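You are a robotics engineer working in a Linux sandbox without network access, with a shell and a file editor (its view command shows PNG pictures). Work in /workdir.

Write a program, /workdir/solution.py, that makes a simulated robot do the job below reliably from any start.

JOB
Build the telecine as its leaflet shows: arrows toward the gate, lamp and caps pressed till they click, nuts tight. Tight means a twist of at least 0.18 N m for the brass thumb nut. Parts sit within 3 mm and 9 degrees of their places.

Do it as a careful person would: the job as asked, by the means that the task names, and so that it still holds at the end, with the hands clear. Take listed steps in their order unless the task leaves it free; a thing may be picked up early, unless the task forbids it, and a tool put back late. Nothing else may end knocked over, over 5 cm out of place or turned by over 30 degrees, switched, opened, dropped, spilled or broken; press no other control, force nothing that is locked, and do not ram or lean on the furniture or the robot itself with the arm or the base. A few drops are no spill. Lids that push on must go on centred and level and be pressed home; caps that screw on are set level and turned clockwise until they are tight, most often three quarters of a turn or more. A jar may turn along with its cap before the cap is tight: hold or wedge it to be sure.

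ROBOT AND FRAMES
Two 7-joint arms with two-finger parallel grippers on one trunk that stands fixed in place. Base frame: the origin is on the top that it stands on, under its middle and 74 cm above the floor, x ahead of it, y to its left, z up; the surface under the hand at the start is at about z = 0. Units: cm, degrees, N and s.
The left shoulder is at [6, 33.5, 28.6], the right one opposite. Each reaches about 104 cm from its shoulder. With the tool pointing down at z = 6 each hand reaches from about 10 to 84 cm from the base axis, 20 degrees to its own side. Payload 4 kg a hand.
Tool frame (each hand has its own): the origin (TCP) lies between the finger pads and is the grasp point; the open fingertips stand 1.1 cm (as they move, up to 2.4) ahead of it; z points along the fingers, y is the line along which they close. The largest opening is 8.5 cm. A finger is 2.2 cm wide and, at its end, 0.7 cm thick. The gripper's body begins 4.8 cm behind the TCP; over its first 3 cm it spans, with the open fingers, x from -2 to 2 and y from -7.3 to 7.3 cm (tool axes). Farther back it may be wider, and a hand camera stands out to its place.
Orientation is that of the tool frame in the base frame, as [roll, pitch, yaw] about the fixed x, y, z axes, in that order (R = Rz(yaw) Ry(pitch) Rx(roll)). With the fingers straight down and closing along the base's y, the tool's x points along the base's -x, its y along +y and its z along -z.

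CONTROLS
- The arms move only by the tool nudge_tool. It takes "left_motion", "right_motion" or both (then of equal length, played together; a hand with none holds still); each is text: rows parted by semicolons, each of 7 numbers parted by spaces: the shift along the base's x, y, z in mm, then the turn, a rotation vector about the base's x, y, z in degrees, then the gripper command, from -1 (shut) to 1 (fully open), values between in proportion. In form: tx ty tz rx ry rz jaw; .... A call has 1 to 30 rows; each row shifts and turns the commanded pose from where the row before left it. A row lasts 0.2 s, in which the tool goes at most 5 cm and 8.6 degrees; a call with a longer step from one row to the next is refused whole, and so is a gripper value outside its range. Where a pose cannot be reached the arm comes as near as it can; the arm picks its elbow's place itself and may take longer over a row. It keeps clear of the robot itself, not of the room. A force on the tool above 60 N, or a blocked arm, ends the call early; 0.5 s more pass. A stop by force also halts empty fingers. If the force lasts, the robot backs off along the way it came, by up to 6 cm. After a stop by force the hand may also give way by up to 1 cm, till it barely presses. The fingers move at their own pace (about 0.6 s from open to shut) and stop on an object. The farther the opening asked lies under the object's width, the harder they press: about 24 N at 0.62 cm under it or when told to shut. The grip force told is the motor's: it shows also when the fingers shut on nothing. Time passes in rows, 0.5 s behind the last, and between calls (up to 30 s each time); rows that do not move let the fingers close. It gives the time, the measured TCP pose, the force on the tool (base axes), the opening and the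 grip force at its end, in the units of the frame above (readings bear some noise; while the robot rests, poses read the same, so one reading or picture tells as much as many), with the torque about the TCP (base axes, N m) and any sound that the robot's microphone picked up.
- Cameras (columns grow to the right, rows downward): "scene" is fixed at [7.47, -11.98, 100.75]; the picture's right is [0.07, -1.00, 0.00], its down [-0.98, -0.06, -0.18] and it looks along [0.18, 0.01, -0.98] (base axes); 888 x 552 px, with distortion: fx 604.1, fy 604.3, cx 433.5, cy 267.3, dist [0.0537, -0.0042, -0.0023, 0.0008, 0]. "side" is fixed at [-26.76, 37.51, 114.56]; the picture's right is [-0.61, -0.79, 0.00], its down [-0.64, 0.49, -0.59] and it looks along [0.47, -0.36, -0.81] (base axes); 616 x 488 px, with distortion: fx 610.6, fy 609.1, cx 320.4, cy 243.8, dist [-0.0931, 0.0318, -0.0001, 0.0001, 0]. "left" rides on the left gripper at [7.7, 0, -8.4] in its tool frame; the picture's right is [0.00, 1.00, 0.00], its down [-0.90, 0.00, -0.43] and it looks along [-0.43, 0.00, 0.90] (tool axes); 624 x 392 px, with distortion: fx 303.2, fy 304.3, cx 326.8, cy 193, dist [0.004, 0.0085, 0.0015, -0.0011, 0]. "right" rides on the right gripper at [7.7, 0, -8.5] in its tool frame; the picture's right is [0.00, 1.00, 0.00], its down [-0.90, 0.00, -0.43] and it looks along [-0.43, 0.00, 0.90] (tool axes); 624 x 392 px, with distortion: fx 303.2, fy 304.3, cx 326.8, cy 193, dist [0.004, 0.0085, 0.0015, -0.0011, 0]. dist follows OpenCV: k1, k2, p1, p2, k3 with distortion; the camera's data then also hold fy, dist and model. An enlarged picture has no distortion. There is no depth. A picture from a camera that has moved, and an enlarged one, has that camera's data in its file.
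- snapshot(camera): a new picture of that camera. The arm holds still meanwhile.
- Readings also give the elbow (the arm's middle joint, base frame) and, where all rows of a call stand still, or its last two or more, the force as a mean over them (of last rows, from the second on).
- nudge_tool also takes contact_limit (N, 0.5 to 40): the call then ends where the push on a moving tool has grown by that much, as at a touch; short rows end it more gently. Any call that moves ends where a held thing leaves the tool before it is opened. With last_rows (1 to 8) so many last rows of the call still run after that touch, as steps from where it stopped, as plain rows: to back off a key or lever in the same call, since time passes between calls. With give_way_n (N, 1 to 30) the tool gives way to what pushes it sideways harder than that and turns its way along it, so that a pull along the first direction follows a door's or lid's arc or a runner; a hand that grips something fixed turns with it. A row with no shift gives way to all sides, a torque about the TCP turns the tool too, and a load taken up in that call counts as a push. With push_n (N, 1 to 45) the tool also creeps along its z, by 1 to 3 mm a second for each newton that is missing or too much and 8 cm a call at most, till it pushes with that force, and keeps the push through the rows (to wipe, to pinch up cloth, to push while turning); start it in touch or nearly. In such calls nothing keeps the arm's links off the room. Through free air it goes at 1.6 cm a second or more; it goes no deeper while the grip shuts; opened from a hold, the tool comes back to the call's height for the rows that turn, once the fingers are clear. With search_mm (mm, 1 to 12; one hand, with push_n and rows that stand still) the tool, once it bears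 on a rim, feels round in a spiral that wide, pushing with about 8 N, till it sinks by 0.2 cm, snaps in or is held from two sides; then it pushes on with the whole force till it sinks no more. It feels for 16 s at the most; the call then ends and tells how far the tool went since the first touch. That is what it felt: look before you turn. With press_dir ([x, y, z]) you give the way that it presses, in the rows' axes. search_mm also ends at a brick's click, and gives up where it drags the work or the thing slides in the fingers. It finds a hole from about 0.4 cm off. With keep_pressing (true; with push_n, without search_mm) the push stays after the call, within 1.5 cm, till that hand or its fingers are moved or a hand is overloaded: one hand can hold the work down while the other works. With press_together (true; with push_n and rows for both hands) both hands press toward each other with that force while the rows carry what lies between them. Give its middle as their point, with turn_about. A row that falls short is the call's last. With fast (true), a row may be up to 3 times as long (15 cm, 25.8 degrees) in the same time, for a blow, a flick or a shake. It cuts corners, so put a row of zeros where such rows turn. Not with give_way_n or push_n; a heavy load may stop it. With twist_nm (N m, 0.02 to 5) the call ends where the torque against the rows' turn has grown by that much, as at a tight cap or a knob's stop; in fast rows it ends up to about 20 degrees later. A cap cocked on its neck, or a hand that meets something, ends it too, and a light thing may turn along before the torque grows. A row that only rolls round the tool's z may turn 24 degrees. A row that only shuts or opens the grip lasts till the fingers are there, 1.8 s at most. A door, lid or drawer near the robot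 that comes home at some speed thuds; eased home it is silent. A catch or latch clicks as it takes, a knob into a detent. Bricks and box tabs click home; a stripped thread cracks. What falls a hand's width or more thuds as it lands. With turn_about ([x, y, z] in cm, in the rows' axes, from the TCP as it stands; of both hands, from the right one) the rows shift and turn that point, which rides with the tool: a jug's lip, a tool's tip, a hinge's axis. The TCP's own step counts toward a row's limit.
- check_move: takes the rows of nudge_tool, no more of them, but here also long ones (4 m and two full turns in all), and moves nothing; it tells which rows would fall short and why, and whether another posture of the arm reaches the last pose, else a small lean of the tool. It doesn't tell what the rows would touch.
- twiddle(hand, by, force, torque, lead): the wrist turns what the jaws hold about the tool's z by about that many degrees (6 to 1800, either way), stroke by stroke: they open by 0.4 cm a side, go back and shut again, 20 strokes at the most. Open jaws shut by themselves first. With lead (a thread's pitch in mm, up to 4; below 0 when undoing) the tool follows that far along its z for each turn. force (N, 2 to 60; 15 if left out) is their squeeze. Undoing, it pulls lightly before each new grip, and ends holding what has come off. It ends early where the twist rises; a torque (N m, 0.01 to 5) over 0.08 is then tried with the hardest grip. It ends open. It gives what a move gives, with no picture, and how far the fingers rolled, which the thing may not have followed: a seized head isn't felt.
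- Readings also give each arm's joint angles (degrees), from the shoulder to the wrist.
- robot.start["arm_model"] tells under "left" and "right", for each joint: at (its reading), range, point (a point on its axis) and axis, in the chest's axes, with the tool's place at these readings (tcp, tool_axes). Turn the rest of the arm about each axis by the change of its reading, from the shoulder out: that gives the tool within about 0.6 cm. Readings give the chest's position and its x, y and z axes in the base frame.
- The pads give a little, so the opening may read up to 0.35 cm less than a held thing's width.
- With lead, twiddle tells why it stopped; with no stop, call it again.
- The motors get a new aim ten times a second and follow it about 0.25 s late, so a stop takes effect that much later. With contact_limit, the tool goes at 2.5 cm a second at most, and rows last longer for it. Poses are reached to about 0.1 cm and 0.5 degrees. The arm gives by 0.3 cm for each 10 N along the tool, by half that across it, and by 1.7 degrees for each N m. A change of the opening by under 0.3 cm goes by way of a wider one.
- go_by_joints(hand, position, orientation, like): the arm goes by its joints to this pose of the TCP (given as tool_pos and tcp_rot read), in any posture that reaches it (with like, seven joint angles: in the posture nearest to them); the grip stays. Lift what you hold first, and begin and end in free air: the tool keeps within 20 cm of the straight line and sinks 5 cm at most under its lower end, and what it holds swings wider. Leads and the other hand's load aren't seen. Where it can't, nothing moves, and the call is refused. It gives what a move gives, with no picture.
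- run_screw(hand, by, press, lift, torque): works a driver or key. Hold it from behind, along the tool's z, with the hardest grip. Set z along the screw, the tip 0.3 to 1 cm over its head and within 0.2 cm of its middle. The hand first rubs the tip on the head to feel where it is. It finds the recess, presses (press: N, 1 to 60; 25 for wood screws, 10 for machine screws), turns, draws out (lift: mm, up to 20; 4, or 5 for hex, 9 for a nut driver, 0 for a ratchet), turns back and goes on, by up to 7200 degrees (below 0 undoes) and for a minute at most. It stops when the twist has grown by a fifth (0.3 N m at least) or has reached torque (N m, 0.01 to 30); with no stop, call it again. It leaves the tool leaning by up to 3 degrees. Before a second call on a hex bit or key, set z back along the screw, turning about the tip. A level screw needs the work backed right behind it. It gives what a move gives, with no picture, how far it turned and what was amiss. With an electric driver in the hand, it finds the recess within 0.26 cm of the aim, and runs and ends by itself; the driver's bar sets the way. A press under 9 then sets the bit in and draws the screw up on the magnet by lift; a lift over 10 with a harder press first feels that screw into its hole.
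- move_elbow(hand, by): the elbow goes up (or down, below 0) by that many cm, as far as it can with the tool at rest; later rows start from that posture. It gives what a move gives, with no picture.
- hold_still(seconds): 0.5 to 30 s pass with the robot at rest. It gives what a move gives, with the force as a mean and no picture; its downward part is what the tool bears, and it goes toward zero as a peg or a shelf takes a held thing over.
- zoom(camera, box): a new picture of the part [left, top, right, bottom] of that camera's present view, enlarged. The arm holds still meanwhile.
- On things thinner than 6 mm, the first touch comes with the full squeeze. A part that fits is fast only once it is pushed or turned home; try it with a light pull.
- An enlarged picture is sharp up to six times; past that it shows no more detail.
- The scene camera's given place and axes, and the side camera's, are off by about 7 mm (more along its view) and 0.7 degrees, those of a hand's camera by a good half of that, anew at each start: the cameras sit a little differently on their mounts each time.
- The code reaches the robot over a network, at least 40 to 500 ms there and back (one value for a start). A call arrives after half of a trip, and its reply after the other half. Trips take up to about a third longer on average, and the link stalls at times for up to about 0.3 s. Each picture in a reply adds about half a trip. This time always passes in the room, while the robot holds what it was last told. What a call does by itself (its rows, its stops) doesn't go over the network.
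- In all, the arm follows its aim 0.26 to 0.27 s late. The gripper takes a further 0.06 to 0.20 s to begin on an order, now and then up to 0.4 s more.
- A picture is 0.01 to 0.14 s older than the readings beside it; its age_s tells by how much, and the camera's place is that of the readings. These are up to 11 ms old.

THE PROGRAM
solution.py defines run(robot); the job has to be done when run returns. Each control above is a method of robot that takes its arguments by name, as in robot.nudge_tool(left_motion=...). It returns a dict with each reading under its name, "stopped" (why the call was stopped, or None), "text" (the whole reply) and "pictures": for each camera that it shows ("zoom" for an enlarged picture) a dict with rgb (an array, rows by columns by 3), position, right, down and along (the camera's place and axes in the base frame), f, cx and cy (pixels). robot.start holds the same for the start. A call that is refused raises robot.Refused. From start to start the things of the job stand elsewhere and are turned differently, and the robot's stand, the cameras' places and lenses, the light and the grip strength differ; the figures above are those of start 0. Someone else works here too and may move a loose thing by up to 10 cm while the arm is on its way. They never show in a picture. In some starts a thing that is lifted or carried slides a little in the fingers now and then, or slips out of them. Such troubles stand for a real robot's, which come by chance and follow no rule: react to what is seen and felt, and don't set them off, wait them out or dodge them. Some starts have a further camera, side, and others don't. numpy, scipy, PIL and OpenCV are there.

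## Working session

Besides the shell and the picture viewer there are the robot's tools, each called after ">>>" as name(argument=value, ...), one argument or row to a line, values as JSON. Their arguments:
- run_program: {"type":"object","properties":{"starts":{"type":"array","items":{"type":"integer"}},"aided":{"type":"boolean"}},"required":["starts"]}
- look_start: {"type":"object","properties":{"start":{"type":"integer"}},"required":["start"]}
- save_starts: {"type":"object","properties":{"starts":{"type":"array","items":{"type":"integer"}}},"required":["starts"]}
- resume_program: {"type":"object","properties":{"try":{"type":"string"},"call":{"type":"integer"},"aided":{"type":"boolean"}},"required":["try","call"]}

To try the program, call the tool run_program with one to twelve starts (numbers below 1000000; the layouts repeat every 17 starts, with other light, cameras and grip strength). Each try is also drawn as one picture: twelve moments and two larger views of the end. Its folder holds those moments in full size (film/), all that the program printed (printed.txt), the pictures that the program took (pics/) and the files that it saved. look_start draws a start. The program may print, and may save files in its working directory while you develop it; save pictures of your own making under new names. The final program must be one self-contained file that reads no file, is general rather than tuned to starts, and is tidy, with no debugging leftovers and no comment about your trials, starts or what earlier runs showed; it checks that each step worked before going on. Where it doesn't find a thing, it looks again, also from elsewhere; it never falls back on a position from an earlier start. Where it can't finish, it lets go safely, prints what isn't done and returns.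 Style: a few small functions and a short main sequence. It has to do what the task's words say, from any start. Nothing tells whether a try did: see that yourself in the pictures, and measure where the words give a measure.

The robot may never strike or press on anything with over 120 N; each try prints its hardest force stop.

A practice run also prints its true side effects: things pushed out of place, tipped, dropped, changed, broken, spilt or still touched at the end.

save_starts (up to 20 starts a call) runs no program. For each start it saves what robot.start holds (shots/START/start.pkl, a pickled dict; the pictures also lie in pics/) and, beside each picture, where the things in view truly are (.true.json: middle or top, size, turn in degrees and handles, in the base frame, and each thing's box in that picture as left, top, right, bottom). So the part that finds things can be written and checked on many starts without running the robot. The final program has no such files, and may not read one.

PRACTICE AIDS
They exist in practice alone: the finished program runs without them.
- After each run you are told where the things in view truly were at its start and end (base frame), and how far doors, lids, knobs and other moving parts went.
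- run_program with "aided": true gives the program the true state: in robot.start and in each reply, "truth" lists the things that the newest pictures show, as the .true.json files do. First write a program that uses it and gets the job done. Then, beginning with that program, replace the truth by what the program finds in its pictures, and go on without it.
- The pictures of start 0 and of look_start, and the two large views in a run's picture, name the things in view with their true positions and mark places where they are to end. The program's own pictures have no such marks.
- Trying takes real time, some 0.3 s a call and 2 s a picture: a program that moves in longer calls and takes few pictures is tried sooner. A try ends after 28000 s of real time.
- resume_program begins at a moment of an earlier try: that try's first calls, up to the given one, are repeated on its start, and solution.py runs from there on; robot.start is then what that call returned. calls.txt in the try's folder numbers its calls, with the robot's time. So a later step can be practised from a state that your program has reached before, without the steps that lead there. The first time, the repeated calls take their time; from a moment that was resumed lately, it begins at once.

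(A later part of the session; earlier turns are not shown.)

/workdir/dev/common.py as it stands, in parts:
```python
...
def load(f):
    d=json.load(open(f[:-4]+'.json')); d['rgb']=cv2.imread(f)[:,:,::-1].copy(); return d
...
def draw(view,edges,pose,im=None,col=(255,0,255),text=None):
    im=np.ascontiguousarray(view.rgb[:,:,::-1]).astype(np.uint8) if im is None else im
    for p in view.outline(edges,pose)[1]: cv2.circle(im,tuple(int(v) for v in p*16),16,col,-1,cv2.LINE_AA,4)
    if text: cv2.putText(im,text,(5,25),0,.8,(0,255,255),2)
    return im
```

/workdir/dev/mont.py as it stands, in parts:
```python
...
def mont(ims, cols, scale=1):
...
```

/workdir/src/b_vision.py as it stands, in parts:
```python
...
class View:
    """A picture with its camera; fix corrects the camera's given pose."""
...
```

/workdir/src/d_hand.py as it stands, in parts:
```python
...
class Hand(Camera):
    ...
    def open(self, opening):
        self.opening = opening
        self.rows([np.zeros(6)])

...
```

```bash
cd /workdir && sed -n 105,186p runs/012_start13/printed.txt | cut -c1-190 | grep -v "settle\|things"
```

```text
[100 180]   fit check_grip steel sprocket 0.90 [29.65 -9.37 10.44] y-0.0 t0.3 up 1 d [-0.02  0.02 -0.03 -0.08  0.33 -0.02]
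[101 182]    . l insert/move [29.66, -9.4, 11.13] [-179.8, -0.5, 44.6] F [0.0, -0.4, -0.5] w 3.06 28.7 
[103 189]    . l insert/push [29.73, -9.35, 7.07] [-179.9, -0.1, 44.6] F [-0.8, 2.0, 6.1] w 3.06 29.3 
[104 191]    . l let_go/open [29.73, -9.34, 7.06] [-179.8, -0.1, 44.6] F [0.2, -0.1, 0.0] w 3.85 0.1 
[105 192]    . l let_go/move [29.69, -9.37, 9.33] [-179.6, -0.2, 44.6] F [1.3, 0.1, 0.3] w 3.85 0.0 
[106 193]    . l let_go/move [29.71, -9.25, 14.65] [-179.6, -0.2, 44.6] F [0.2, 0.3, 0.0] w 3.85 0.1 
[108 193]   fit is_seated steel sprocket 0.72 [29.7  -9.27  5.7 ] y-89.7 t0.0 up 1 d [0.04 0.01 0.   0.   0.   0.2 ]
[108 193] DONE steel sprocket (6.3, -1.8, 5.7, 0)
[110 197]    . l swing/swing [19.14, 6.35, 15.03] [179.9, 0.0, 30.1] F [0.5, 0.3, -0.7] w 3.85 0.1 q[ 62.  12.  -1. 126.   0.  41. -94.]
[112 198]    . l inspect/open [19.14, 6.35, 15.0] [180.0, 0.0, 30.1] F [-0.1, 1.0, 0.3] w 5.02 0.0 
[114 198]   fit identify brass thumb nut 0.64 [19.07  6.56  0.7 ] y7.9 t0.0 up 1
[114 198]   fit identify brass thumb nut 0.45 [19.69  5.95  1.25] y-141.2 t0.0 up 0
[114 198]   fit identify brass thumb nut 0.70 [19.06  6.55  0.7 ] y-166.9 t0.0 up -1
[114 198]  PLAN brass thumb nut left [18.34  5.39  2.77] y58.1 t40.0 -> [44.   17.    1.25] y180.0 t45.0
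[115 207]    . l swing/swing [15.86, 1.38, 14.95] [-179.9, -40.1, 58.0] F [-0.1, 0.7, -0.3] w 5.02 0.0 q[  91.   39.    1.   96.   19.   80. -158.]
[117 209]    . l pick_up/open [15.87, 1.4, 14.98] [-179.9, -40.0, 58.0] F [0.6, -0.2, -0.1] w 3.64 0.1 
[119 209]   fit pick_up brass thumb nut 0.77 [19.07  6.58  0.7 ] y-164.6 t0.0 up -1 d [ 0.01  0.03  0.   -0.   -0.    2.34]
[120 216]    . l pick_up/move [18.43, 5.56, 2.89] [-179.8, -40.2, 60.0] F [-0.2, 0.2, -0.4] w 3.64 0.1 
[121 217]    . l pick_up/open [18.43, 5.53, 2.94] [-179.8, -40.1, 60.5] F [-0.8, -0.9, 1.7] w 2.57 28.3 
[122 219]    . l pick_up/move [16.02, 1.35, 15.06] [-179.9, -39.9, 60.5] F [-0.6, -0.5, -1.5] w 2.57 28.9 
[123 227]    . l swing/swing [44.03, 25.01, 15.01] [-179.5, 49.7, 90.3] F [-0.4, 0.1, 0.7] w 2.57 29.2 q[-21.  37.   1. 113. -51.  66. -30.]
[125 234]    . l put_down/move [43.79, 19.21, 3.14] [-179.5, 49.7, 90.3] F [-0.6, 0.7, -0.1] w 2.57 29.4 
[126 237]    . l put_down/push [43.84, 19.24, 2.49] [-179.6, 50.0, 90.1] F [0.0, 0.6, 2.7] w 2.57 29.0 
[127 238]    . l let_go/open [43.85, 19.24, 2.34] [-179.6, 50.0, 90.1] F [0.4, 0.7, 0.7] w 3.37 0.1 
[128 239]    . l let_go/move [43.91, 19.24, 4.75] [-179.7, 49.9, 90.1] F [-0.5, 1.1, 0.3] w 3.37 0.0 
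[129 241]    . l let_go/move [44.02, 23.98, 14.87] [-179.6, 49.9, 90.1] F [-0.8, -0.3, 0.1] w 3.37 0.0 
[131 245]    . l swing/swing [44.07, 17.0, 15.02] [179.8, -0.1, 15.2] F [-0.6, -1.0, 0.7] w 3.37 0.0 q[ 23.  25.   0. 107.  -0.  48. -38.]
[133 246]    . l inspect/open [44.03, 17.03, 15.0] [179.8, -0.1, 14.8] F [-0.1, 0.0, -0.2] w 5.03 0.1 
[135 246]   fit identify brass thumb nut 0.59 [43.78 16.91  0.7 ] y7.2 t0.0 up 1
[135 246]   fit identify brass thumb nut 0.80 [43.89 17.42  1.25] y0.5 t0.0 up 0
[135 246]   fit identify brass thumb nut 0.56 [43.88 16.9   0.7 ] y75.6 t0.0 up -1
[135 246]  PLAN brass thumb nut left [43.91 15.41  2.77] y90.5 t40.0 -> [27.5 18.5  0.7] y-60.0 t0.0
[136 257]    . l swing/swing [43.92, 10.71, 15.0] [-179.8, -39.7, 90.4] F [0.0, -0.1, 0.4] w 5.03 0.1 q[  48.   48.    0.   78.   25.   87. -147.]
[138 258]    . l pick_up/open [43.92, 10.71, 15.0] [179.9, -40.2, 90.5] F [0.4, 0.2, -0.2] w 3.63 0.1 
[140 258]   fit pick_up brass thumb nut 0.55 [43.88 17.45  1.25] y0.4 t0.0 up 0 d [-0.02  0.03  0.    0.   -0.   -0.08]
[141 265]    . l pick_up/move [43.75, 15.53, 2.7] [180.0, -40.2, 90.5] F [0.6, -0.2, 0.2] w 3.63 0.2 
[142 266]    . l pick_up/open [43.81, 15.54, 2.76] [179.9, -40.2, 90.5] F [-0.1, -0.2, 1.0] w 2.56 29.5 
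[143 268]    . l pick_up/move [43.82, 10.62, 14.92] [180.0, -40.2, 90.4] F [0.6, 0.1, -1.0] w 2.56 29.0 
[144 277]    . l swing/swing [33.71, 22.1, 15.02] [179.8, 49.6, 30.1] F [-0.6, -0.4, 0.3] w 2.56 28.8 q[ -1.  42.  -0.  99. -22.  85. -18.]
[146 283]    . l put_down/move [28.68, 19.39, 3.03] [179.9, 49.6, 30.1] F [0.2, 0.4, -0.2] w 2.56 28.8 
[147 286]    . l put_down/push [28.75, 19.36, 2.4] [179.9, 49.7, 30.2] F [-0.5, 0.1, 3.6] w 2.56 28.8 
[148 288]    . l let_go/open [28.78, 19.37, 2.36] [180.0, 49.7, 30.2] F [0.5, 0.7, 3.3] w 3.4 0.2 
[149 289]    . l let_go/move [28.67, 19.4, 4.76] [179.9, 49.6, 30.2] F [0.0, -1.1, 0.1] w 3.38 0.0 
[150 291]    . l let_go/move [32.82, 21.71, 14.86] [179.9, 49.6, 30.2] F [-0.8, -1.1, 0.4] w 3.38 0.0 
[152 295]    . l swing/swing [27.44, 18.48, 14.97] [179.9, 0.0, -14.9] F [0.2, -0.5, 0.2] w 3.38 0.0 q[ 31.   8.  -3. 132.   1.  39. -20.]
[154 296]    . l inspect/open [27.46, 18.49, 14.96] [179.9, 0.0, -14.8] F [0.0, -1.2, 0.0] w 4.95 0.0 
[156 296]   fit identify brass thumb nut 0.67 [27.39 18.85  0.7 ] y9.3 t0.0 up 1
[156 296]   fit identify brass thumb nut 0.87 [27.46 18.06  1.25] y-6.2 t0.0 up 0
[156 296]   fit identify brass thumb nut 0.69 [27.38 18.85  0.7 ] y158.8 t0.0 up -1
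[156 296]  PLAN brass thumb nut left [27.24 16.06  2.77] y83.8 t40.0 -> [44.  17.   0.7] y-0.0 t-0.0
[157 307]    . l swing/swing [26.72, 11.36, 15.02] [-180.0, -40.1, 83.9] F [0.6, -0.2, -0.7] w 4.95 0.1 q[  67.   36.    2.  103.   19.   77. -159.]
[159 309]    . l pick_up/open [26.72, 11.37, 15.02] [-179.9, -40.1, 83.9] F [0.0, 0.1, -0.8] w 3.56 0.1 
[161 309]   fit pick_up brass thumb nut 0.49 [27.38 18.86  1.25] y-5.9 t0.0 up 0 d [-0.08  0.79  0.    0.   -0.    0.27]
Trying again: the brass thumb nut is not where it was.
[162 310]    . l recover/move [26.72, 11.37, 15.02] [-179.9, -40.1, 83.9] F [1.1, -0.4, -0.5] w 3.56 0.0 
[163 311]    . l recover/move [26.72, 11.37, 15.02] [-179.9, -40.1, 83.9] F [-0.3, 0.3, 0.5] w 3.56 0.1 
[165 315]    . l swing/swing [27.44, 18.03, 15.02] [-179.9, 0.1, 75.0] F [0.7, 0.1, 0.2] w 3.56 0.1 q[  34.    8.   -0.  132.   -0.   40. -109.]
[167 317]    . l inspect/open [27.45, 18.04, 15.0] [-179.9, 0.1, 74.9] F [-0.7, 0.4, 0.0] w 4.98 0.0 
[169 317]   fit identify brass thumb nut 0.72 [27.37 18.87  0.7 ] y-3.4 t0.0 up 1
[169 317]   fit identify brass thumb nut 0.61 [27.2  19.49  1.25] y30.0 t0.0 up 0
[169 317]   fit identify brass thumb nut 0.77 [27.36 18.84  0.7 ] y173.3 t0.0 up -1
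[169 317]  PLAN brass thumb nut left [27.37 18.87  2.71] y71.6 t0.0 -> None
[170 320]    . l swing/swing [27.34, 18.82, 14.99] [-179.8, 0.1, 71.9] F [0.5, 0.7, -0.2] w 4.98 0.0 q[  33.    8.   -0.  133.   -0.   39. -105.]
[172 321]    . l pick_up/open [27.35, 18.9, 14.96] [-179.9, 0.1, 71.9] F [-0.2, 0.5, -0.3] w 3.52 0.1 
[174 321]   fit pick_up brass thumb nut 0.71 [27.39 18.86  0.7 ] y-5.4 t0.0 up 1 d [ 0.02 -0.    0.    0.    0.   -2.03]
[175 327]    . l pick_up/move [27.31, 18.91, 2.71] [179.9, 0.0, 69.8] F [1.1, -0.7, -0.1] w 3.52 0.2 
[176 329]    . l pick_up/open [27.31, 18.91, 2.75] [179.9, 0.1, 69.6] F [-0.4, 0.2, 0.5] w 2.6 28.9 
[177 330]    . l pick_up/move [27.3, 19.0, 15.04] [179.9, 0.1, 69.6] F [-0.4, -0.4, -0.9] w 2.6 28.7 
[178 332]    . l swing/swing [29.6, 3.35, 14.97] [179.8, -0.2, 44.9] F [-0.5, -1.2, 0.2] w 2.6 28.8 q[ 52.  21.   0. 113.   0.  46. -96.]
[180 332]   deck 1 [31.45 -2.99  0.  ] y-89.9 t0.0 0.68 
[182 332]   fit check_grip brass thumb nut 0.67 [29.6   3.32 12.91] y-30.1 t0.3 up 1 d [-0.02  0.01  0.01  0.04  0.74  0.  ]
[183 336]    . l insert/move [29.47, 3.29, 12.05] [179.9, 0.9, 45.0] F [0.0, -0.4, -0.9] w 2.6 28.5 
[185 336]   fit check_grip brass thumb nut 0.66 [29.51  3.41 10.  ] y-30.5 t2.9 up 1 d [ 0.18 -0.07 -0.01 -0.09 11.35  0.23]
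```

```bash
cd /workdir && cat dev/common.py dev/mont.py; ls runs/012_start13/pics | head -60 | tr '\n' ' '; ls dev; cat runs/012_start13/pics/003*.json
```

```text
import sys,json,glob,pickle,time,os,cv2,numpy as np
sys.path.insert(0,'/workdir/dev')
np.set_printoptions(suppress=True,precision=2,linewidth=200)
for _f in sorted(glob.glob('/workdir/src/[a-y]_*.py')): exec(compile(open(_f).read(),_f,'exec'))
from mont import mont
def load(f):
    d=json.load(open(f[:-4]+'.json')); d['rgb']=cv2.imread(f)[:,:,::-1].copy(); return d
def truth(n):
    T={}
    for f in glob.glob(f'/workdir/shots/{n}/pics/*.true.json'):
        for t in json.load(open(f))['things']:
            if 'centre' in t: T[t['name'],tuple(t['centre'])]=t
    return list(T.values())
def yaw_of(T): return np.degrees(np.arctan2(T[1,0],T[0,0]))
KIND={k.name:k for k in LEAFLET}
def K(s): return next(k for k in LEAFLET if s in k.name)
def draw(view,edges,pose,im=None,col=(255,0,255),text=None):
    im=np.ascontiguousarray(view.rgb[:,:,::-1]).astype(np.uint8) if im is None else im
    for p in view.outline(edges,pose)[1]: cv2.circle(im,tuple(int(v) for v in p*16),16,col,-1,cv2.LINE_AA,4)
    if text: cv2.putText(im,text,(5,25),0,.8,(0,255,255),2)
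    return im
import sys, cv2, numpy as np
def mont(ims, cols, scale=1):
    ims=[cv2.imread(i) if isinstance(i,str) else i for i in ims]
    h=max(i.shape[0] for i in ims); w=max(i.shape[1] for i in ims)
    rows=(len(ims)+cols-1)//cols
    out=np.zeros((rows*h,cols*w,3),np.uint8)
    for k,i in enumerate(ims):
        if i.ndim==2: i=cv2.cvtColor(i,cv2.COLOR_GRAY2BGR)
        out[k//cols*h:k//cols*h+i.shape[0],k%cols*w:k%cols*w+i.shape[1]]=i
    if scale!=1: out=cv2.resize(out,None,fx=scale,fy=scale,interpolation=cv2.INTER_AREA if scale<1 else cv2.INTER_CUBIC)
    return out
if __name__=='__main__':
    cv2.imwrite(sys.argv[1],mont(sys.argv[4:],int(sys.argv[2]),float(sys.argv[3])))
000_left.json 000_left.png 000_right.json 000_right.png 000_scene.json 000_scene.png 000_side.json 000_side.png 007_scene.json 007_scene.png 008_zoom.json 008_zoom.png 011_right.json 011_right.png 013_right.json 013_right.png 016_right.json 016_right.png 018_right.json 018_right.png 021_right.json 021_right.png 024_scene.json 024_scene.png 025_zoom.json 025_zoom.png 026_scene.json 026_scene.png 027_scene.json 027_scene.png 032_right.json 032_right.png 033_zoom.json 033_zoom.png 038_right.json 038_right.png 039_zoom.json 039_zoom.png 047_right.json 047_right.png 048_right.json 048_right.png 049_zoom.json 049_zoom.png 051_right.json 051_right.png 052_zoom.json 052_zoom.png 063_right.json 063_right.png 064_zoom.json 064_zoom.png 066_scene.json 066_scene.png 070_left.json 070_left.png 072_left.json 072_left.png 075_left.json 075_left.png colours.py
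common.py
fitpath.py
fitpath2.py
fix0.npy
grid.py
kin.py
meas.py
mont.py
t_deck.py
t_kin.py
t_part.py
t_plan.py
t_things.py
t_why.py
v0.pycat: 'runs/012_start13/pics/003*.json': No such file or directory
```

```bash
cd /workdir && ls runs/012_start13/pics | grep zoom.png | tr '\n' ' '; cat > dev/fits.py <<'E'
from common import *
def fits(run):
    out=[]
    with open(f'/workdir/runs/{run}/fits.pkl','rb') as f:
        while True:
            try: out.append(pickle.load(f))
            except EOFError: break
    return out
def view_of(run,f):
    v=View(load(f'/workdir/runs/{run}/pics/{f["n"]:03d}_zoom.png'),np.eye(4)); v.pose=f['cam']; return v
E
cd dev && python3 -c "
from fits import *
r='012_start13'
ims=[cv2.imread(f'/workdir/runs/{r}/pics/{n:03d}_zoom.png') for n in (114,119,135,156,169,174,182,185)]
print([i.shape for i in ims])
ims=[cv2.resize(i[:, i.shape[1]//2-i.shape[0]//2:i.shape[1]//2+i.shape[0]//2],(360,360),interpolation=cv2.INTER_AREA) for i in ims]
cv2.imwrite('/workdir/view/a.png',mont(ims,4))
"
```

```text
008_zoom.png 025_zoom.png 033_zoom.png 039_zoom.png 049_zoom.png 052_zoom.png 064_zoom.png 085_zoom.png 091_zoom.png 103_zoom.png 108_zoom.png 117_zoom.png 121_zoom.png 130_zoom.png 136_zoom.png 142_zoom.png 160_zoom.png 166_zoom.png 183_zoom.png 189_zoom.png 197_zoom.png 202_zoom.png 211_zoom.png 214_zoom.png [ WARN:0@0.548] global loadsave.cpp:275 findDecoder imread_('/workdir/runs/012_start13/pics/114_zoom.png'): can't open/read file: check file path/integrity
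[ WARN:0@0.548] global loadsave.cpp:275 findDecoder imread_('/workdir/runs/012_start13/pics/119_zoom.png'): can't open/read file: check file path/integrity
[ WARN:0@0.548] global loadsave.cpp:275 findDecoder imread_('/workdir/runs/012_start13/pics/135_zoom.png'): can't open/read file: check file path/integrity
[ WARN:0@0.548] global loadsave.cpp:275 findDecoder imread_('/workdir/runs/012_start13/pics/156_zoom.png'): can't open/read file: check file path/integrity
[ WARN:0@0.548] global loadsave.cpp:275 findDecoder imread_('/workdir/runs/012_start13/pics/169_zoom.png'): can't open/read file: check file path/integrity
[ WARN:0@0.548] global loadsave.cpp:275 findDecoder imread_('/workdir/runs/012_start13/pics/174_zoom.png'): can't open/read file: check file path/integrity
[ WARN:0@0.548] global loadsave.cpp:275 findDecoder imread_('/workdir/runs/012_start13/pics/182_zoom.png'): can't open/read file: check file path/integrity
[ WARN:0@0.548] global loadsave.cpp:275 findDecoder imread_('/workdir/runs/012_start13/pics/185_zoom.png'): can't open/read file: check file path/integrity
Traceback (most recent call last):
  File "<string>", line 5, in <module>
    print([i.shape for i in ims])
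           ^^^^^^^
AttributeError: 'NoneType' object has no attribute 'shape'
```

View /workdir/view/a.png

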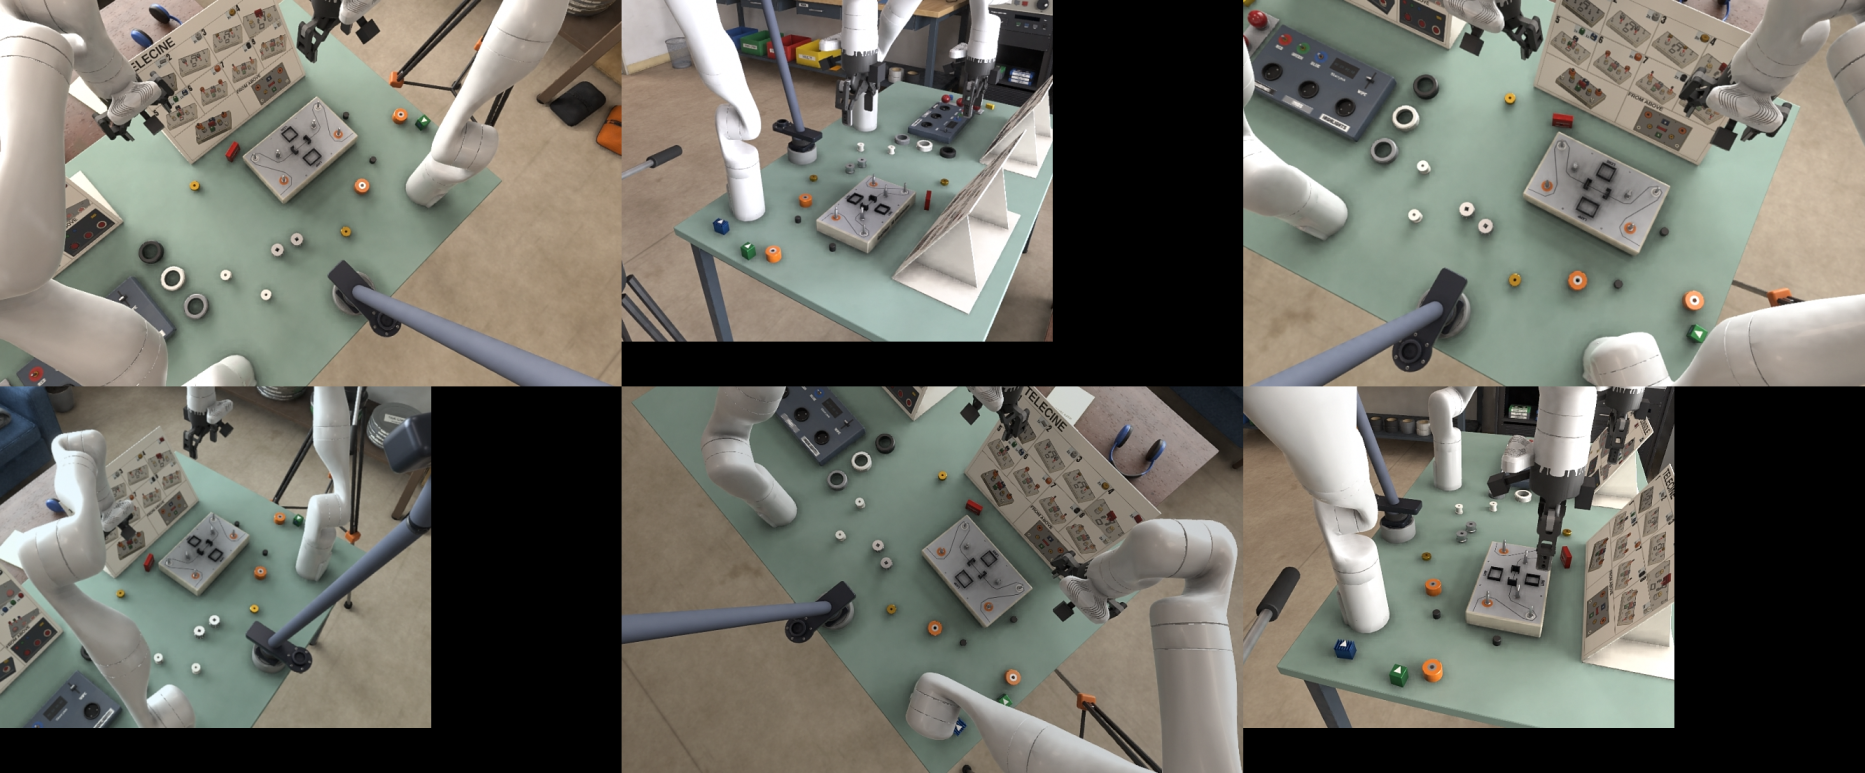

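```bash
cd /workdir && cat > dev/fits.py <<'E'
from common import *
def fits(run):
    out=[]
    with open(f'/workdir/runs/{run}/fits.pkl','rb') as f:
        while True:
            try: out.append(pickle.load(f))
            except EOFError: break
    return out
def pic_of(run,n):
    calls=[int(l.split()[0]) for l in open(f'/workdir/runs/{run}/calls.txt') if l.strip().endswith('zoom')]
    pics=sorted(glob.glob(f'/workdir/runs/{run}/pics/*_zoom.png'))
    i=calls.index(n)
    return pics[i] if i<len(pics) else None
def view_of(run,f):
    if 'jpg' in f:
        d=dict(f['pic']); d['rgb']=cv2.imdecode(f['jpg'],1)
    else:
        p=pic_of(run,f['n'])
        if p is None: return None
        d=load(p)
    v=View(d,np.eye(4)); v.pose=f['cam']; v.raw=np.ascontiguousarray(d['rgb'][:,:,::-1]); return v
def sq(i,s=360):
    return cv2.resize(i[:, i.shape[1]//2-i.shape[0]//2:i.shape[1]//2+i.shape[0]//2],(s,s),interpolation=cv2.INTER_AREA)
E
cd dev && for s in 0 11 13; do ls ../runs/012_start$s/pics/*.png | wc -l; grep -c "zoom\|snapshot" ../runs/012_start$s/calls.txt; done; python3 -c "
from fits import *
r='012_start13'
ims=[cv2.imread(pic_of(r,n)) for n in (114,119,135,156,169,174,182,185)]
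print([i.shape for i in ims])
cv2.imwrite('/workdir/view/a.png',mont([sq(i) for i in ims],4))
"
```

```text
190
186
96
92
73
69
[(388, 624, 3), (388, 624, 3), (388, 624, 3), (388, 624, 3), (388, 624, 3), (388, 624, 3), (388, 624, 3), (388, 624, 3)]
```

View /workdir/view/a.png

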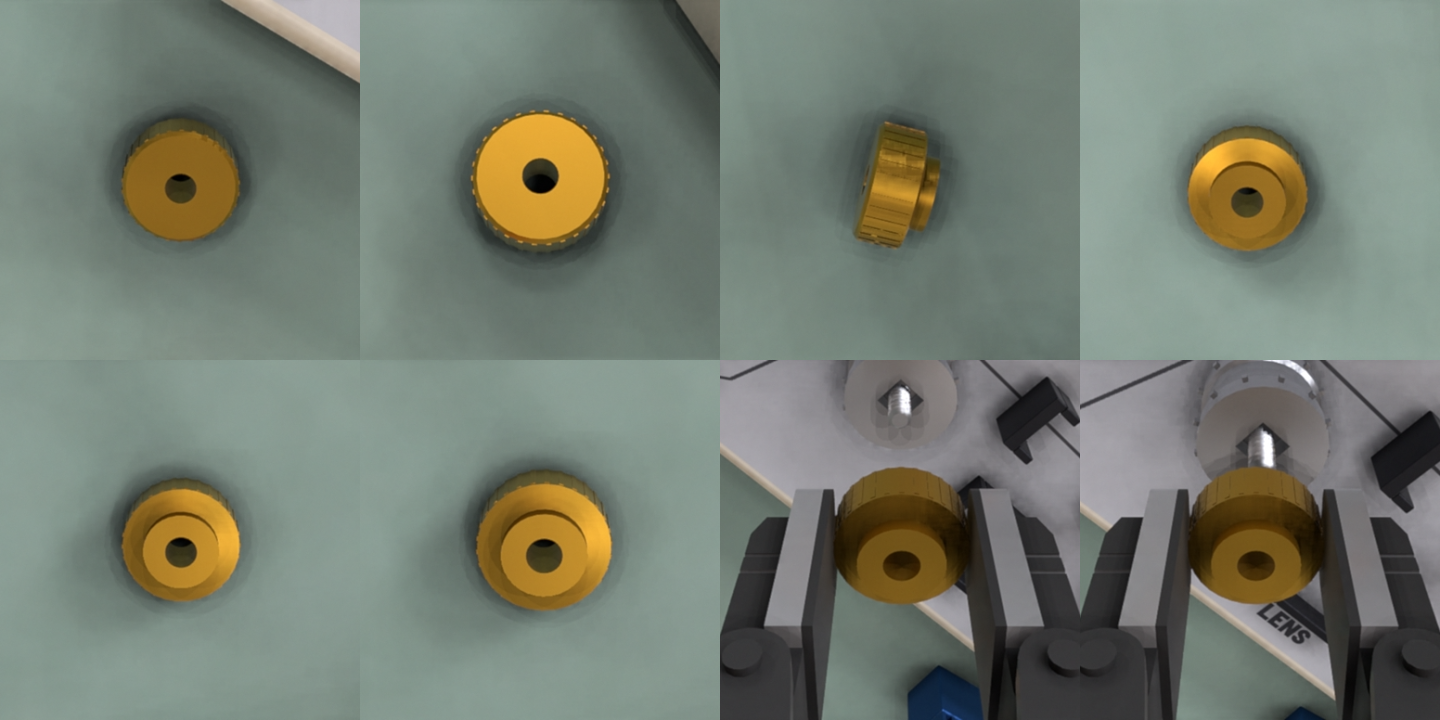

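```bash
cd /workdir/dev && python3 -c "
from fits import *
r='012_start0'
F=fits(r); ims=[]
for name in ('gate','cap','lamp'):
  for who in ('identify','pick_up','check_grip','is_seated'):
    f=[f for f in F if name in f['kind'] and f['who']==who and f['share']>.45][0]
    v=view_of(r,f); ims.append(sq(draw(v,K(name).edges,f['pose'],v.raw.copy()),388))
cv2.imwrite('/workdir/view/a.png',mont(ims,4))
"
```

```text
(no output)
```

View /workdir/view/a.png

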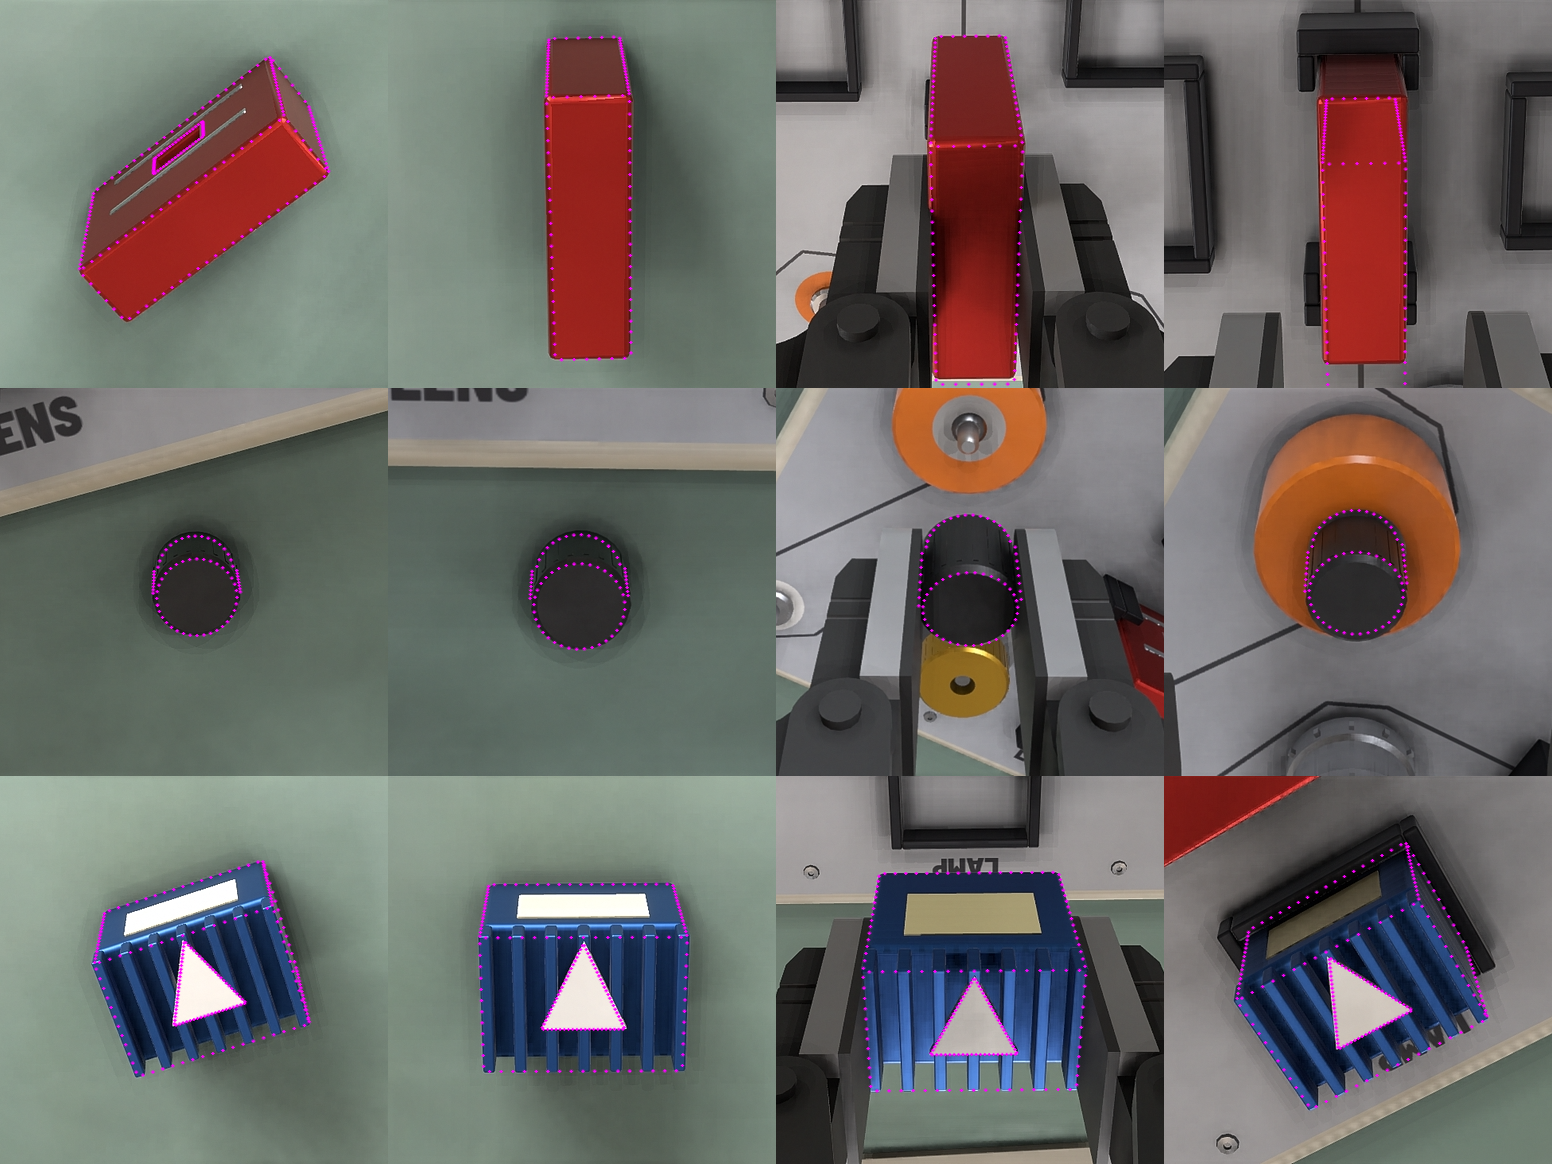

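```bash
cd /workdir/dev && python3 -c "
from fits import *
r='012_start0'
F=fits(r); ims=[]
for who in ('pick_up','check_grip','is_seated'):
  for name in ('sprocket','nut','lens','orange','white'):
    f=[f for f in F if name in f['kind'] and f['who']==who and f['share']>.45][0]
    v=view_of(r,f); ims.append(sq(draw(v,K(name).edges,f['pose'],v.raw.copy()),388))
cv2.imwrite('/workdir/view/a.png',mont(ims,5))
"
```

```text
(no output)
```

View /workdir/view/a.png

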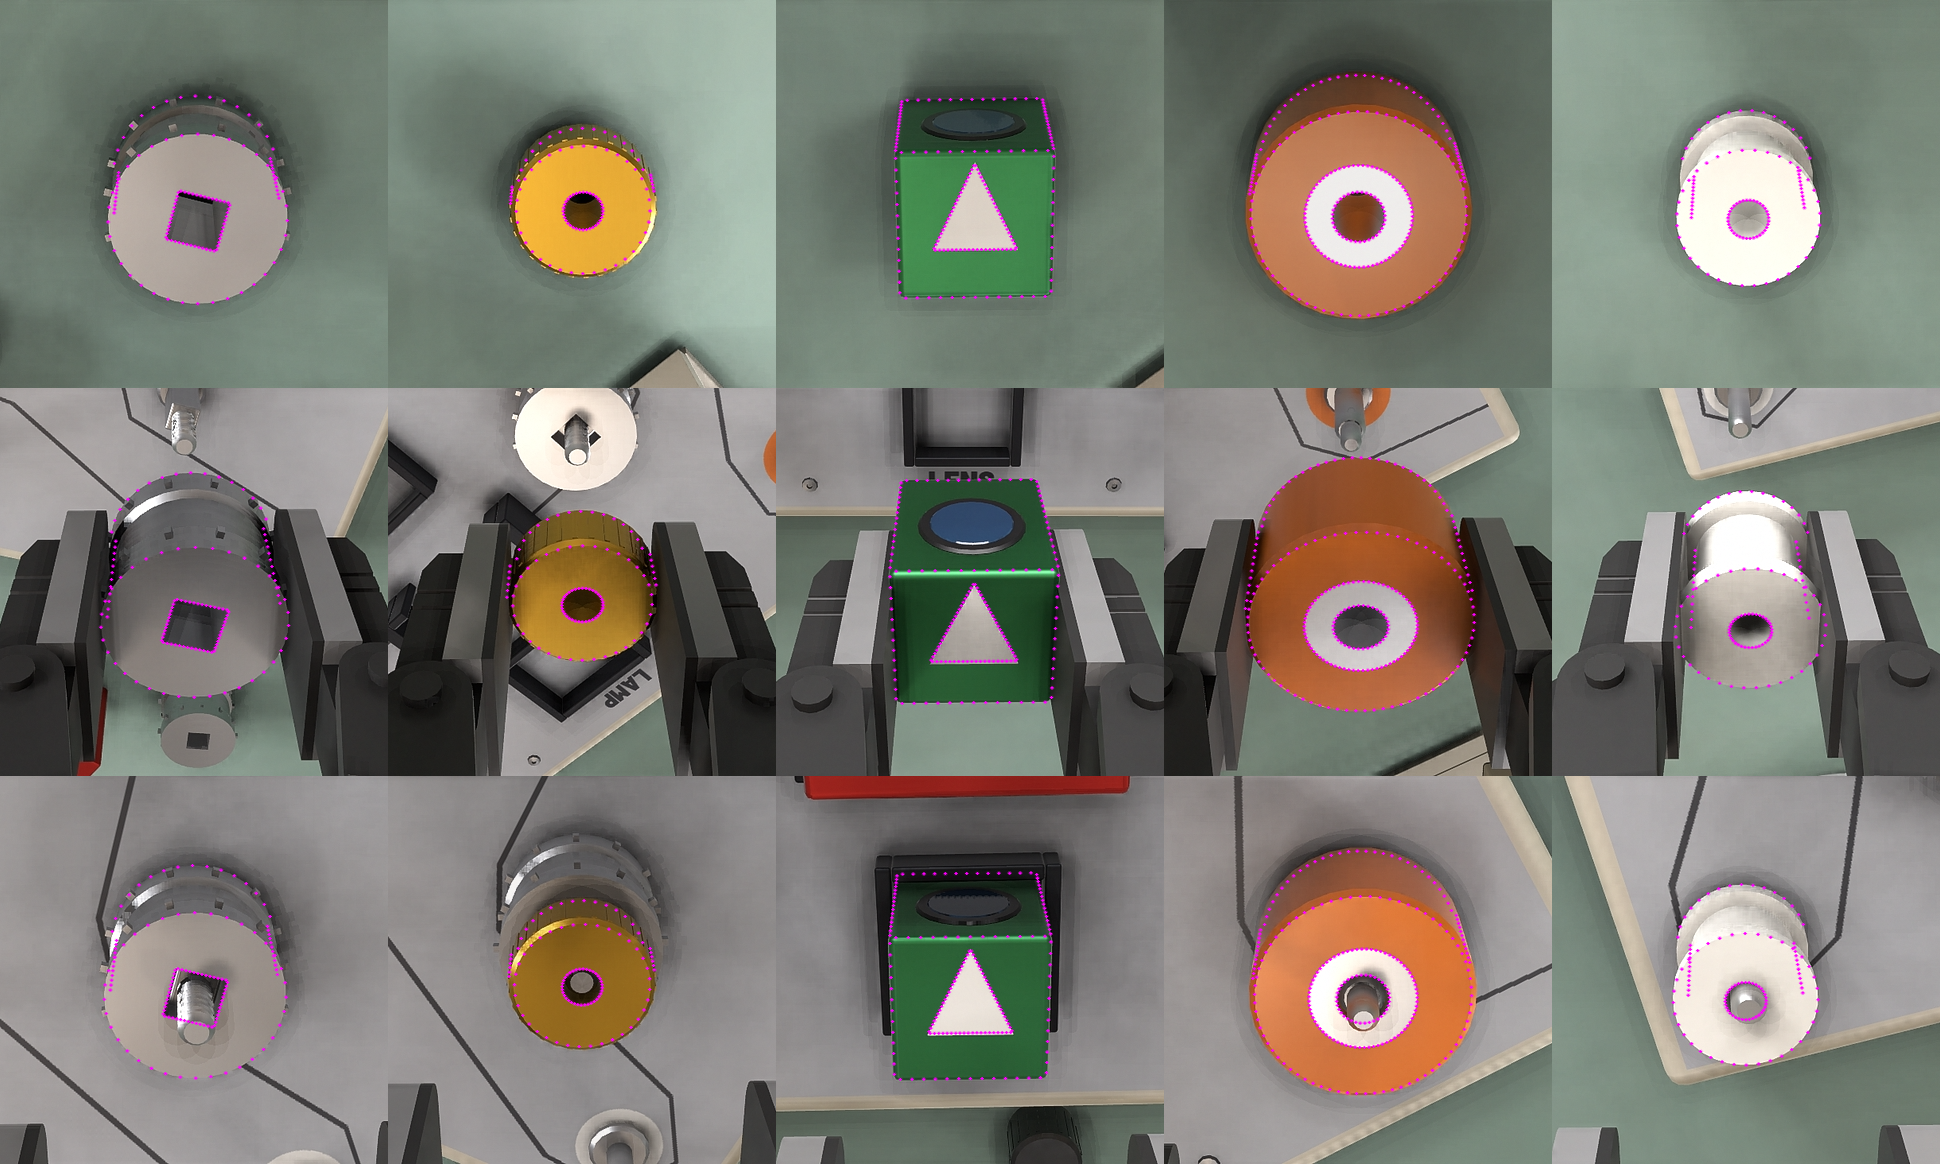

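```bash
cd /workdir/dev && cat t_plan.py t_why.py && timeout 500 python3 t_plan.py 3 2>&1 | cut -c1-250
```

```text
exec(open('/workdir/dev/common.py').read())
class R: pass
def setup(n):
    r=R(); r.start=pickle.load(open(f'shots/{n}/start.pkl','rb')); c=Cell(r); tb=c.table
    ns=[m for m in (n%17,n%17+17,n%17+34) if os.path.exists(f'shots/{m}')]
    T=[]
    for t in sum((truth(m) for m in ns),[]):
        if not any(u['name']==t['name'] and norm(np.subtract(u['centre'],t['centre']))<1 for u in T): T.append(t)
    b=[t for t in T if t['name']=='telecine base'][-1]; tb.deck=shift(*b['centre'][:2])@turn(Z,b['yaw'])
    if n%17==10: T.append(dict(name='black roller cap',centre=[7.2,-43.8,.8],yaw=0))
    for m in ns:
        pic=load(f'shots/{m}/pics/000_scene.png'); v=View(pic,np.eye(4)); d=spot_decks(v)[0]
        tb.take_in(View(pic,inv(v.pose)@tb.deck@inv(d)@v.pose))
    for t in T:
        if t['name'] in KIND:
            k=KIND[t['name']]; tb.things=[x for x in tb.things if norm(x.at[:2]-t['centre'][:2])>2.5]
            tb.things.append(Thing(k.colour,shift(*t['centre'])@turn(Z,t.get('yaw',0)+{'red':90,'blue':180}.get(k.colour,0)),3,3,kind=k))
            tb.bare|=(norm(GRID[...,:2]-t['centre'][:2],axis=-1)<3.5)
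    hull=np.zeros(tb.bare.shape,np.uint8); cv2.fillConvexPoly(hull,cv2.convexHull(np.argwhere(ndimage.binary_opening(tb.bare,iterations=3))[:,::-1].astype(np.int32)),1)
    D=cdist(GRID[...,:2].reshape(-1,2),[(6,33),(6,-33),(.5,0)]).reshape(*hull.shape,3)-[5,5,6.5]
    tb.bare|=(hull>0)&(D.min(-1)>0)&(GRID[...,0]<42)&(GRID[...,1]<15)
    tb.take_in(View(dict(pic,rgb=pic['rgb']*0),np.eye(4)))
    for h in c.hands: h.joints=h.posture(parked(h)); h.pose=parked(h)
    return c
def tl(T): return round(np.degrees(np.arcsin(T[Z,X])))
if __name__=='__main__':
  for n in map(int,sys.argv[1:]):
    c=setup(n); tb=c.table; out=[]; t0=time.time()
    for k in LEAFLET:
        for seat in k.seats:
            ps=[x for x in tb.things if x.kind is k]
            if not ps: out.append('none'); continue
            p=ps[0]; o=k.name.split()[0][:4]+':'
            for it in range(3):
                try: h,g,goal=c.plan(p,seat)
                except Setback as e: o+='FAIL%s'%p.at[:2]; break
                cost=c.carry(p,c.hands,lambda _:tb.seat_poses(k,seat),1)
                c.working=h; h.calibrated=True; o+='%s%s(%.0f)'%(h.name[0].upper(),tl(p.pose@g) or '',cost[0])
                for G in (p.pose@g,(cost[3] if goal is None else goal)@g):
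                    rt=next(c.planner(h).routes(above(G)),None); o+='!' if rt is None else '+'*(len(rt)-1)
                    h.pose=above(G); h.joints=h.posture(h.pose)
                if goal is None: break
                o+='>%s'%goal[:2,3].round(); p.pose=goal
            tb.things.remove(p); tb.seated.append((k,seat)); out.append(o)
    print(n,'%.0fs'%(time.time()-t0),*out,flush=True)
__name__='x'; exec(open('/workdir/dev/t_plan.py').read())
for n,xy in ((3,(5.9,-43.5)),):
    c=setup(n); p=min(c.table.things,key=lambda t:norm(t.at[:2]-xy)); h=c.hands[1]; P=c.planner(h,p); print(n,p.kind.name,c.table.room_at(p.at[None]),yaw_of(p.pose))
    print([(t.kind and t.kind.name,t.at) for t in c.table.things if norm(t.at-p.at)<22])
    for tilt in (40,50,60,-40,-50,-60):
        for g,rest in grips(p,tilt):
            T=p.pose@g; qs=[h.posture(T),h.posture(above(T))]; o=p.kind.extent(g[:3,Y])+PLAY
            if qs[0] is None or qs[1] is None: continue
            G=[P.gaps(q,o) for q in qs]
            print(tilt,round(yaw_of(T)),[(round(x.min(),1),x.argmin()) for x in G[0]].__repr__().replace('np.float64','').replace('np.int64',''),moved(T,(0,0,-WRIST)),qs[0].round(),P.cost(T,o))
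    print(len(gripper(3)),[c.table.room_at(np.array([(x,-50,0.)])) for x in (0,10,20,30,40)])
Traceback (most recent call last):
  File "/workdir/dev/t_plan.py", line 28, in <module>
    c=setup(n); tb=c.table; out=[]; t0=time.time()
  File "/workdir/dev/t_plan.py", line 4, in setup
    r=R(); r.start=pickle.load(open(f'shots/{n}/start.pkl','rb')); c=Cell(r); tb=c.table
                               ~~~~^^^^^^^^^^^^^^^^^^^^^^^^^^^^^
FileNotFoundError: [Errno 2] No such file or directory: 'shots/3/start.pkl'
```

```bash
cd /workdir && timeout 500 python3 dev/t_plan.py 3 2>&1 | cut -c1-400; python3 dev/t_why.py | cut -c1-300
```

```text
3 10s stee:R(10) stee:R(6) bras:R-10(12) bras:R(8)+ red:R(8) gree:L-40(34)++>[36.  5.]L(7) blue:FAIL[  5.9 -43.5] oran:R-10(15) oran:L(9) blac:R(9) blac:L(12) whit:R(10) whit:R(6)
3 blue lamp block [5.5] 6.000000000000001
[('orange cleaning roller', array([ 24.5, -43.8,   1.2])), ('green lens block', array([ 18.8, -46.7,   1.6])), ('black roller cap', array([ 20.7, -29. ,   0.8])), ('blue lamp block', array([  5.9, -43.5,   1.6]))]
-40 -84 [((1.8), (25)), ((4.7), (67)), ((-13.7), (40))] [  8.09 -64.3   27.37] [-86.  44.   0. 132.   2.  44.   0.] inf
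-50 -174 [((1.8), (34)), ((2.1), (62)), ((-13.3), (40))] [-18.95 -46.11  23.46] [-152.   52.    0.  137.  -25.   42.    5.] inf
-50 -84 [((1.7), (34)), ((4.8), (67)), ((-18.7), (40))] [  8.51 -68.29  23.41] [-86.  52.   0. 124.   2.  54.   0.] inf
-50 6 [((1.4), (34)), ((0.8), (80)), ((1.5), (29))] [ 30.75 -40.89  23.46] [-18.  53.   0. 141.  30.  38.  -9.] inf
-60 -174 [((-0.6), (34)), ((2.3), (62)), ((-17.7), (40))] [-22.19 -46.45  18.81] [-155.   60.    0.  130.  -22.   51.    4.] inf
-60 -84 [((-0.7), (34)), ((4.9), (67)), ((-23.1), (40))] [  8.85 -71.53  18.77] [-86.  59.   0. 116.   2.  65.   0.] inf
-60 6 [((-0.6), (34)), ((1.1), (80)), ((1.5), (29))] [ 33.99 -40.55  18.81] [-15.  60.   0. 134.  25.  47.  -7.] inf
40 [array([0.]), array([0.5]), array([0.5]), array([0.5]), array([0.])]
```

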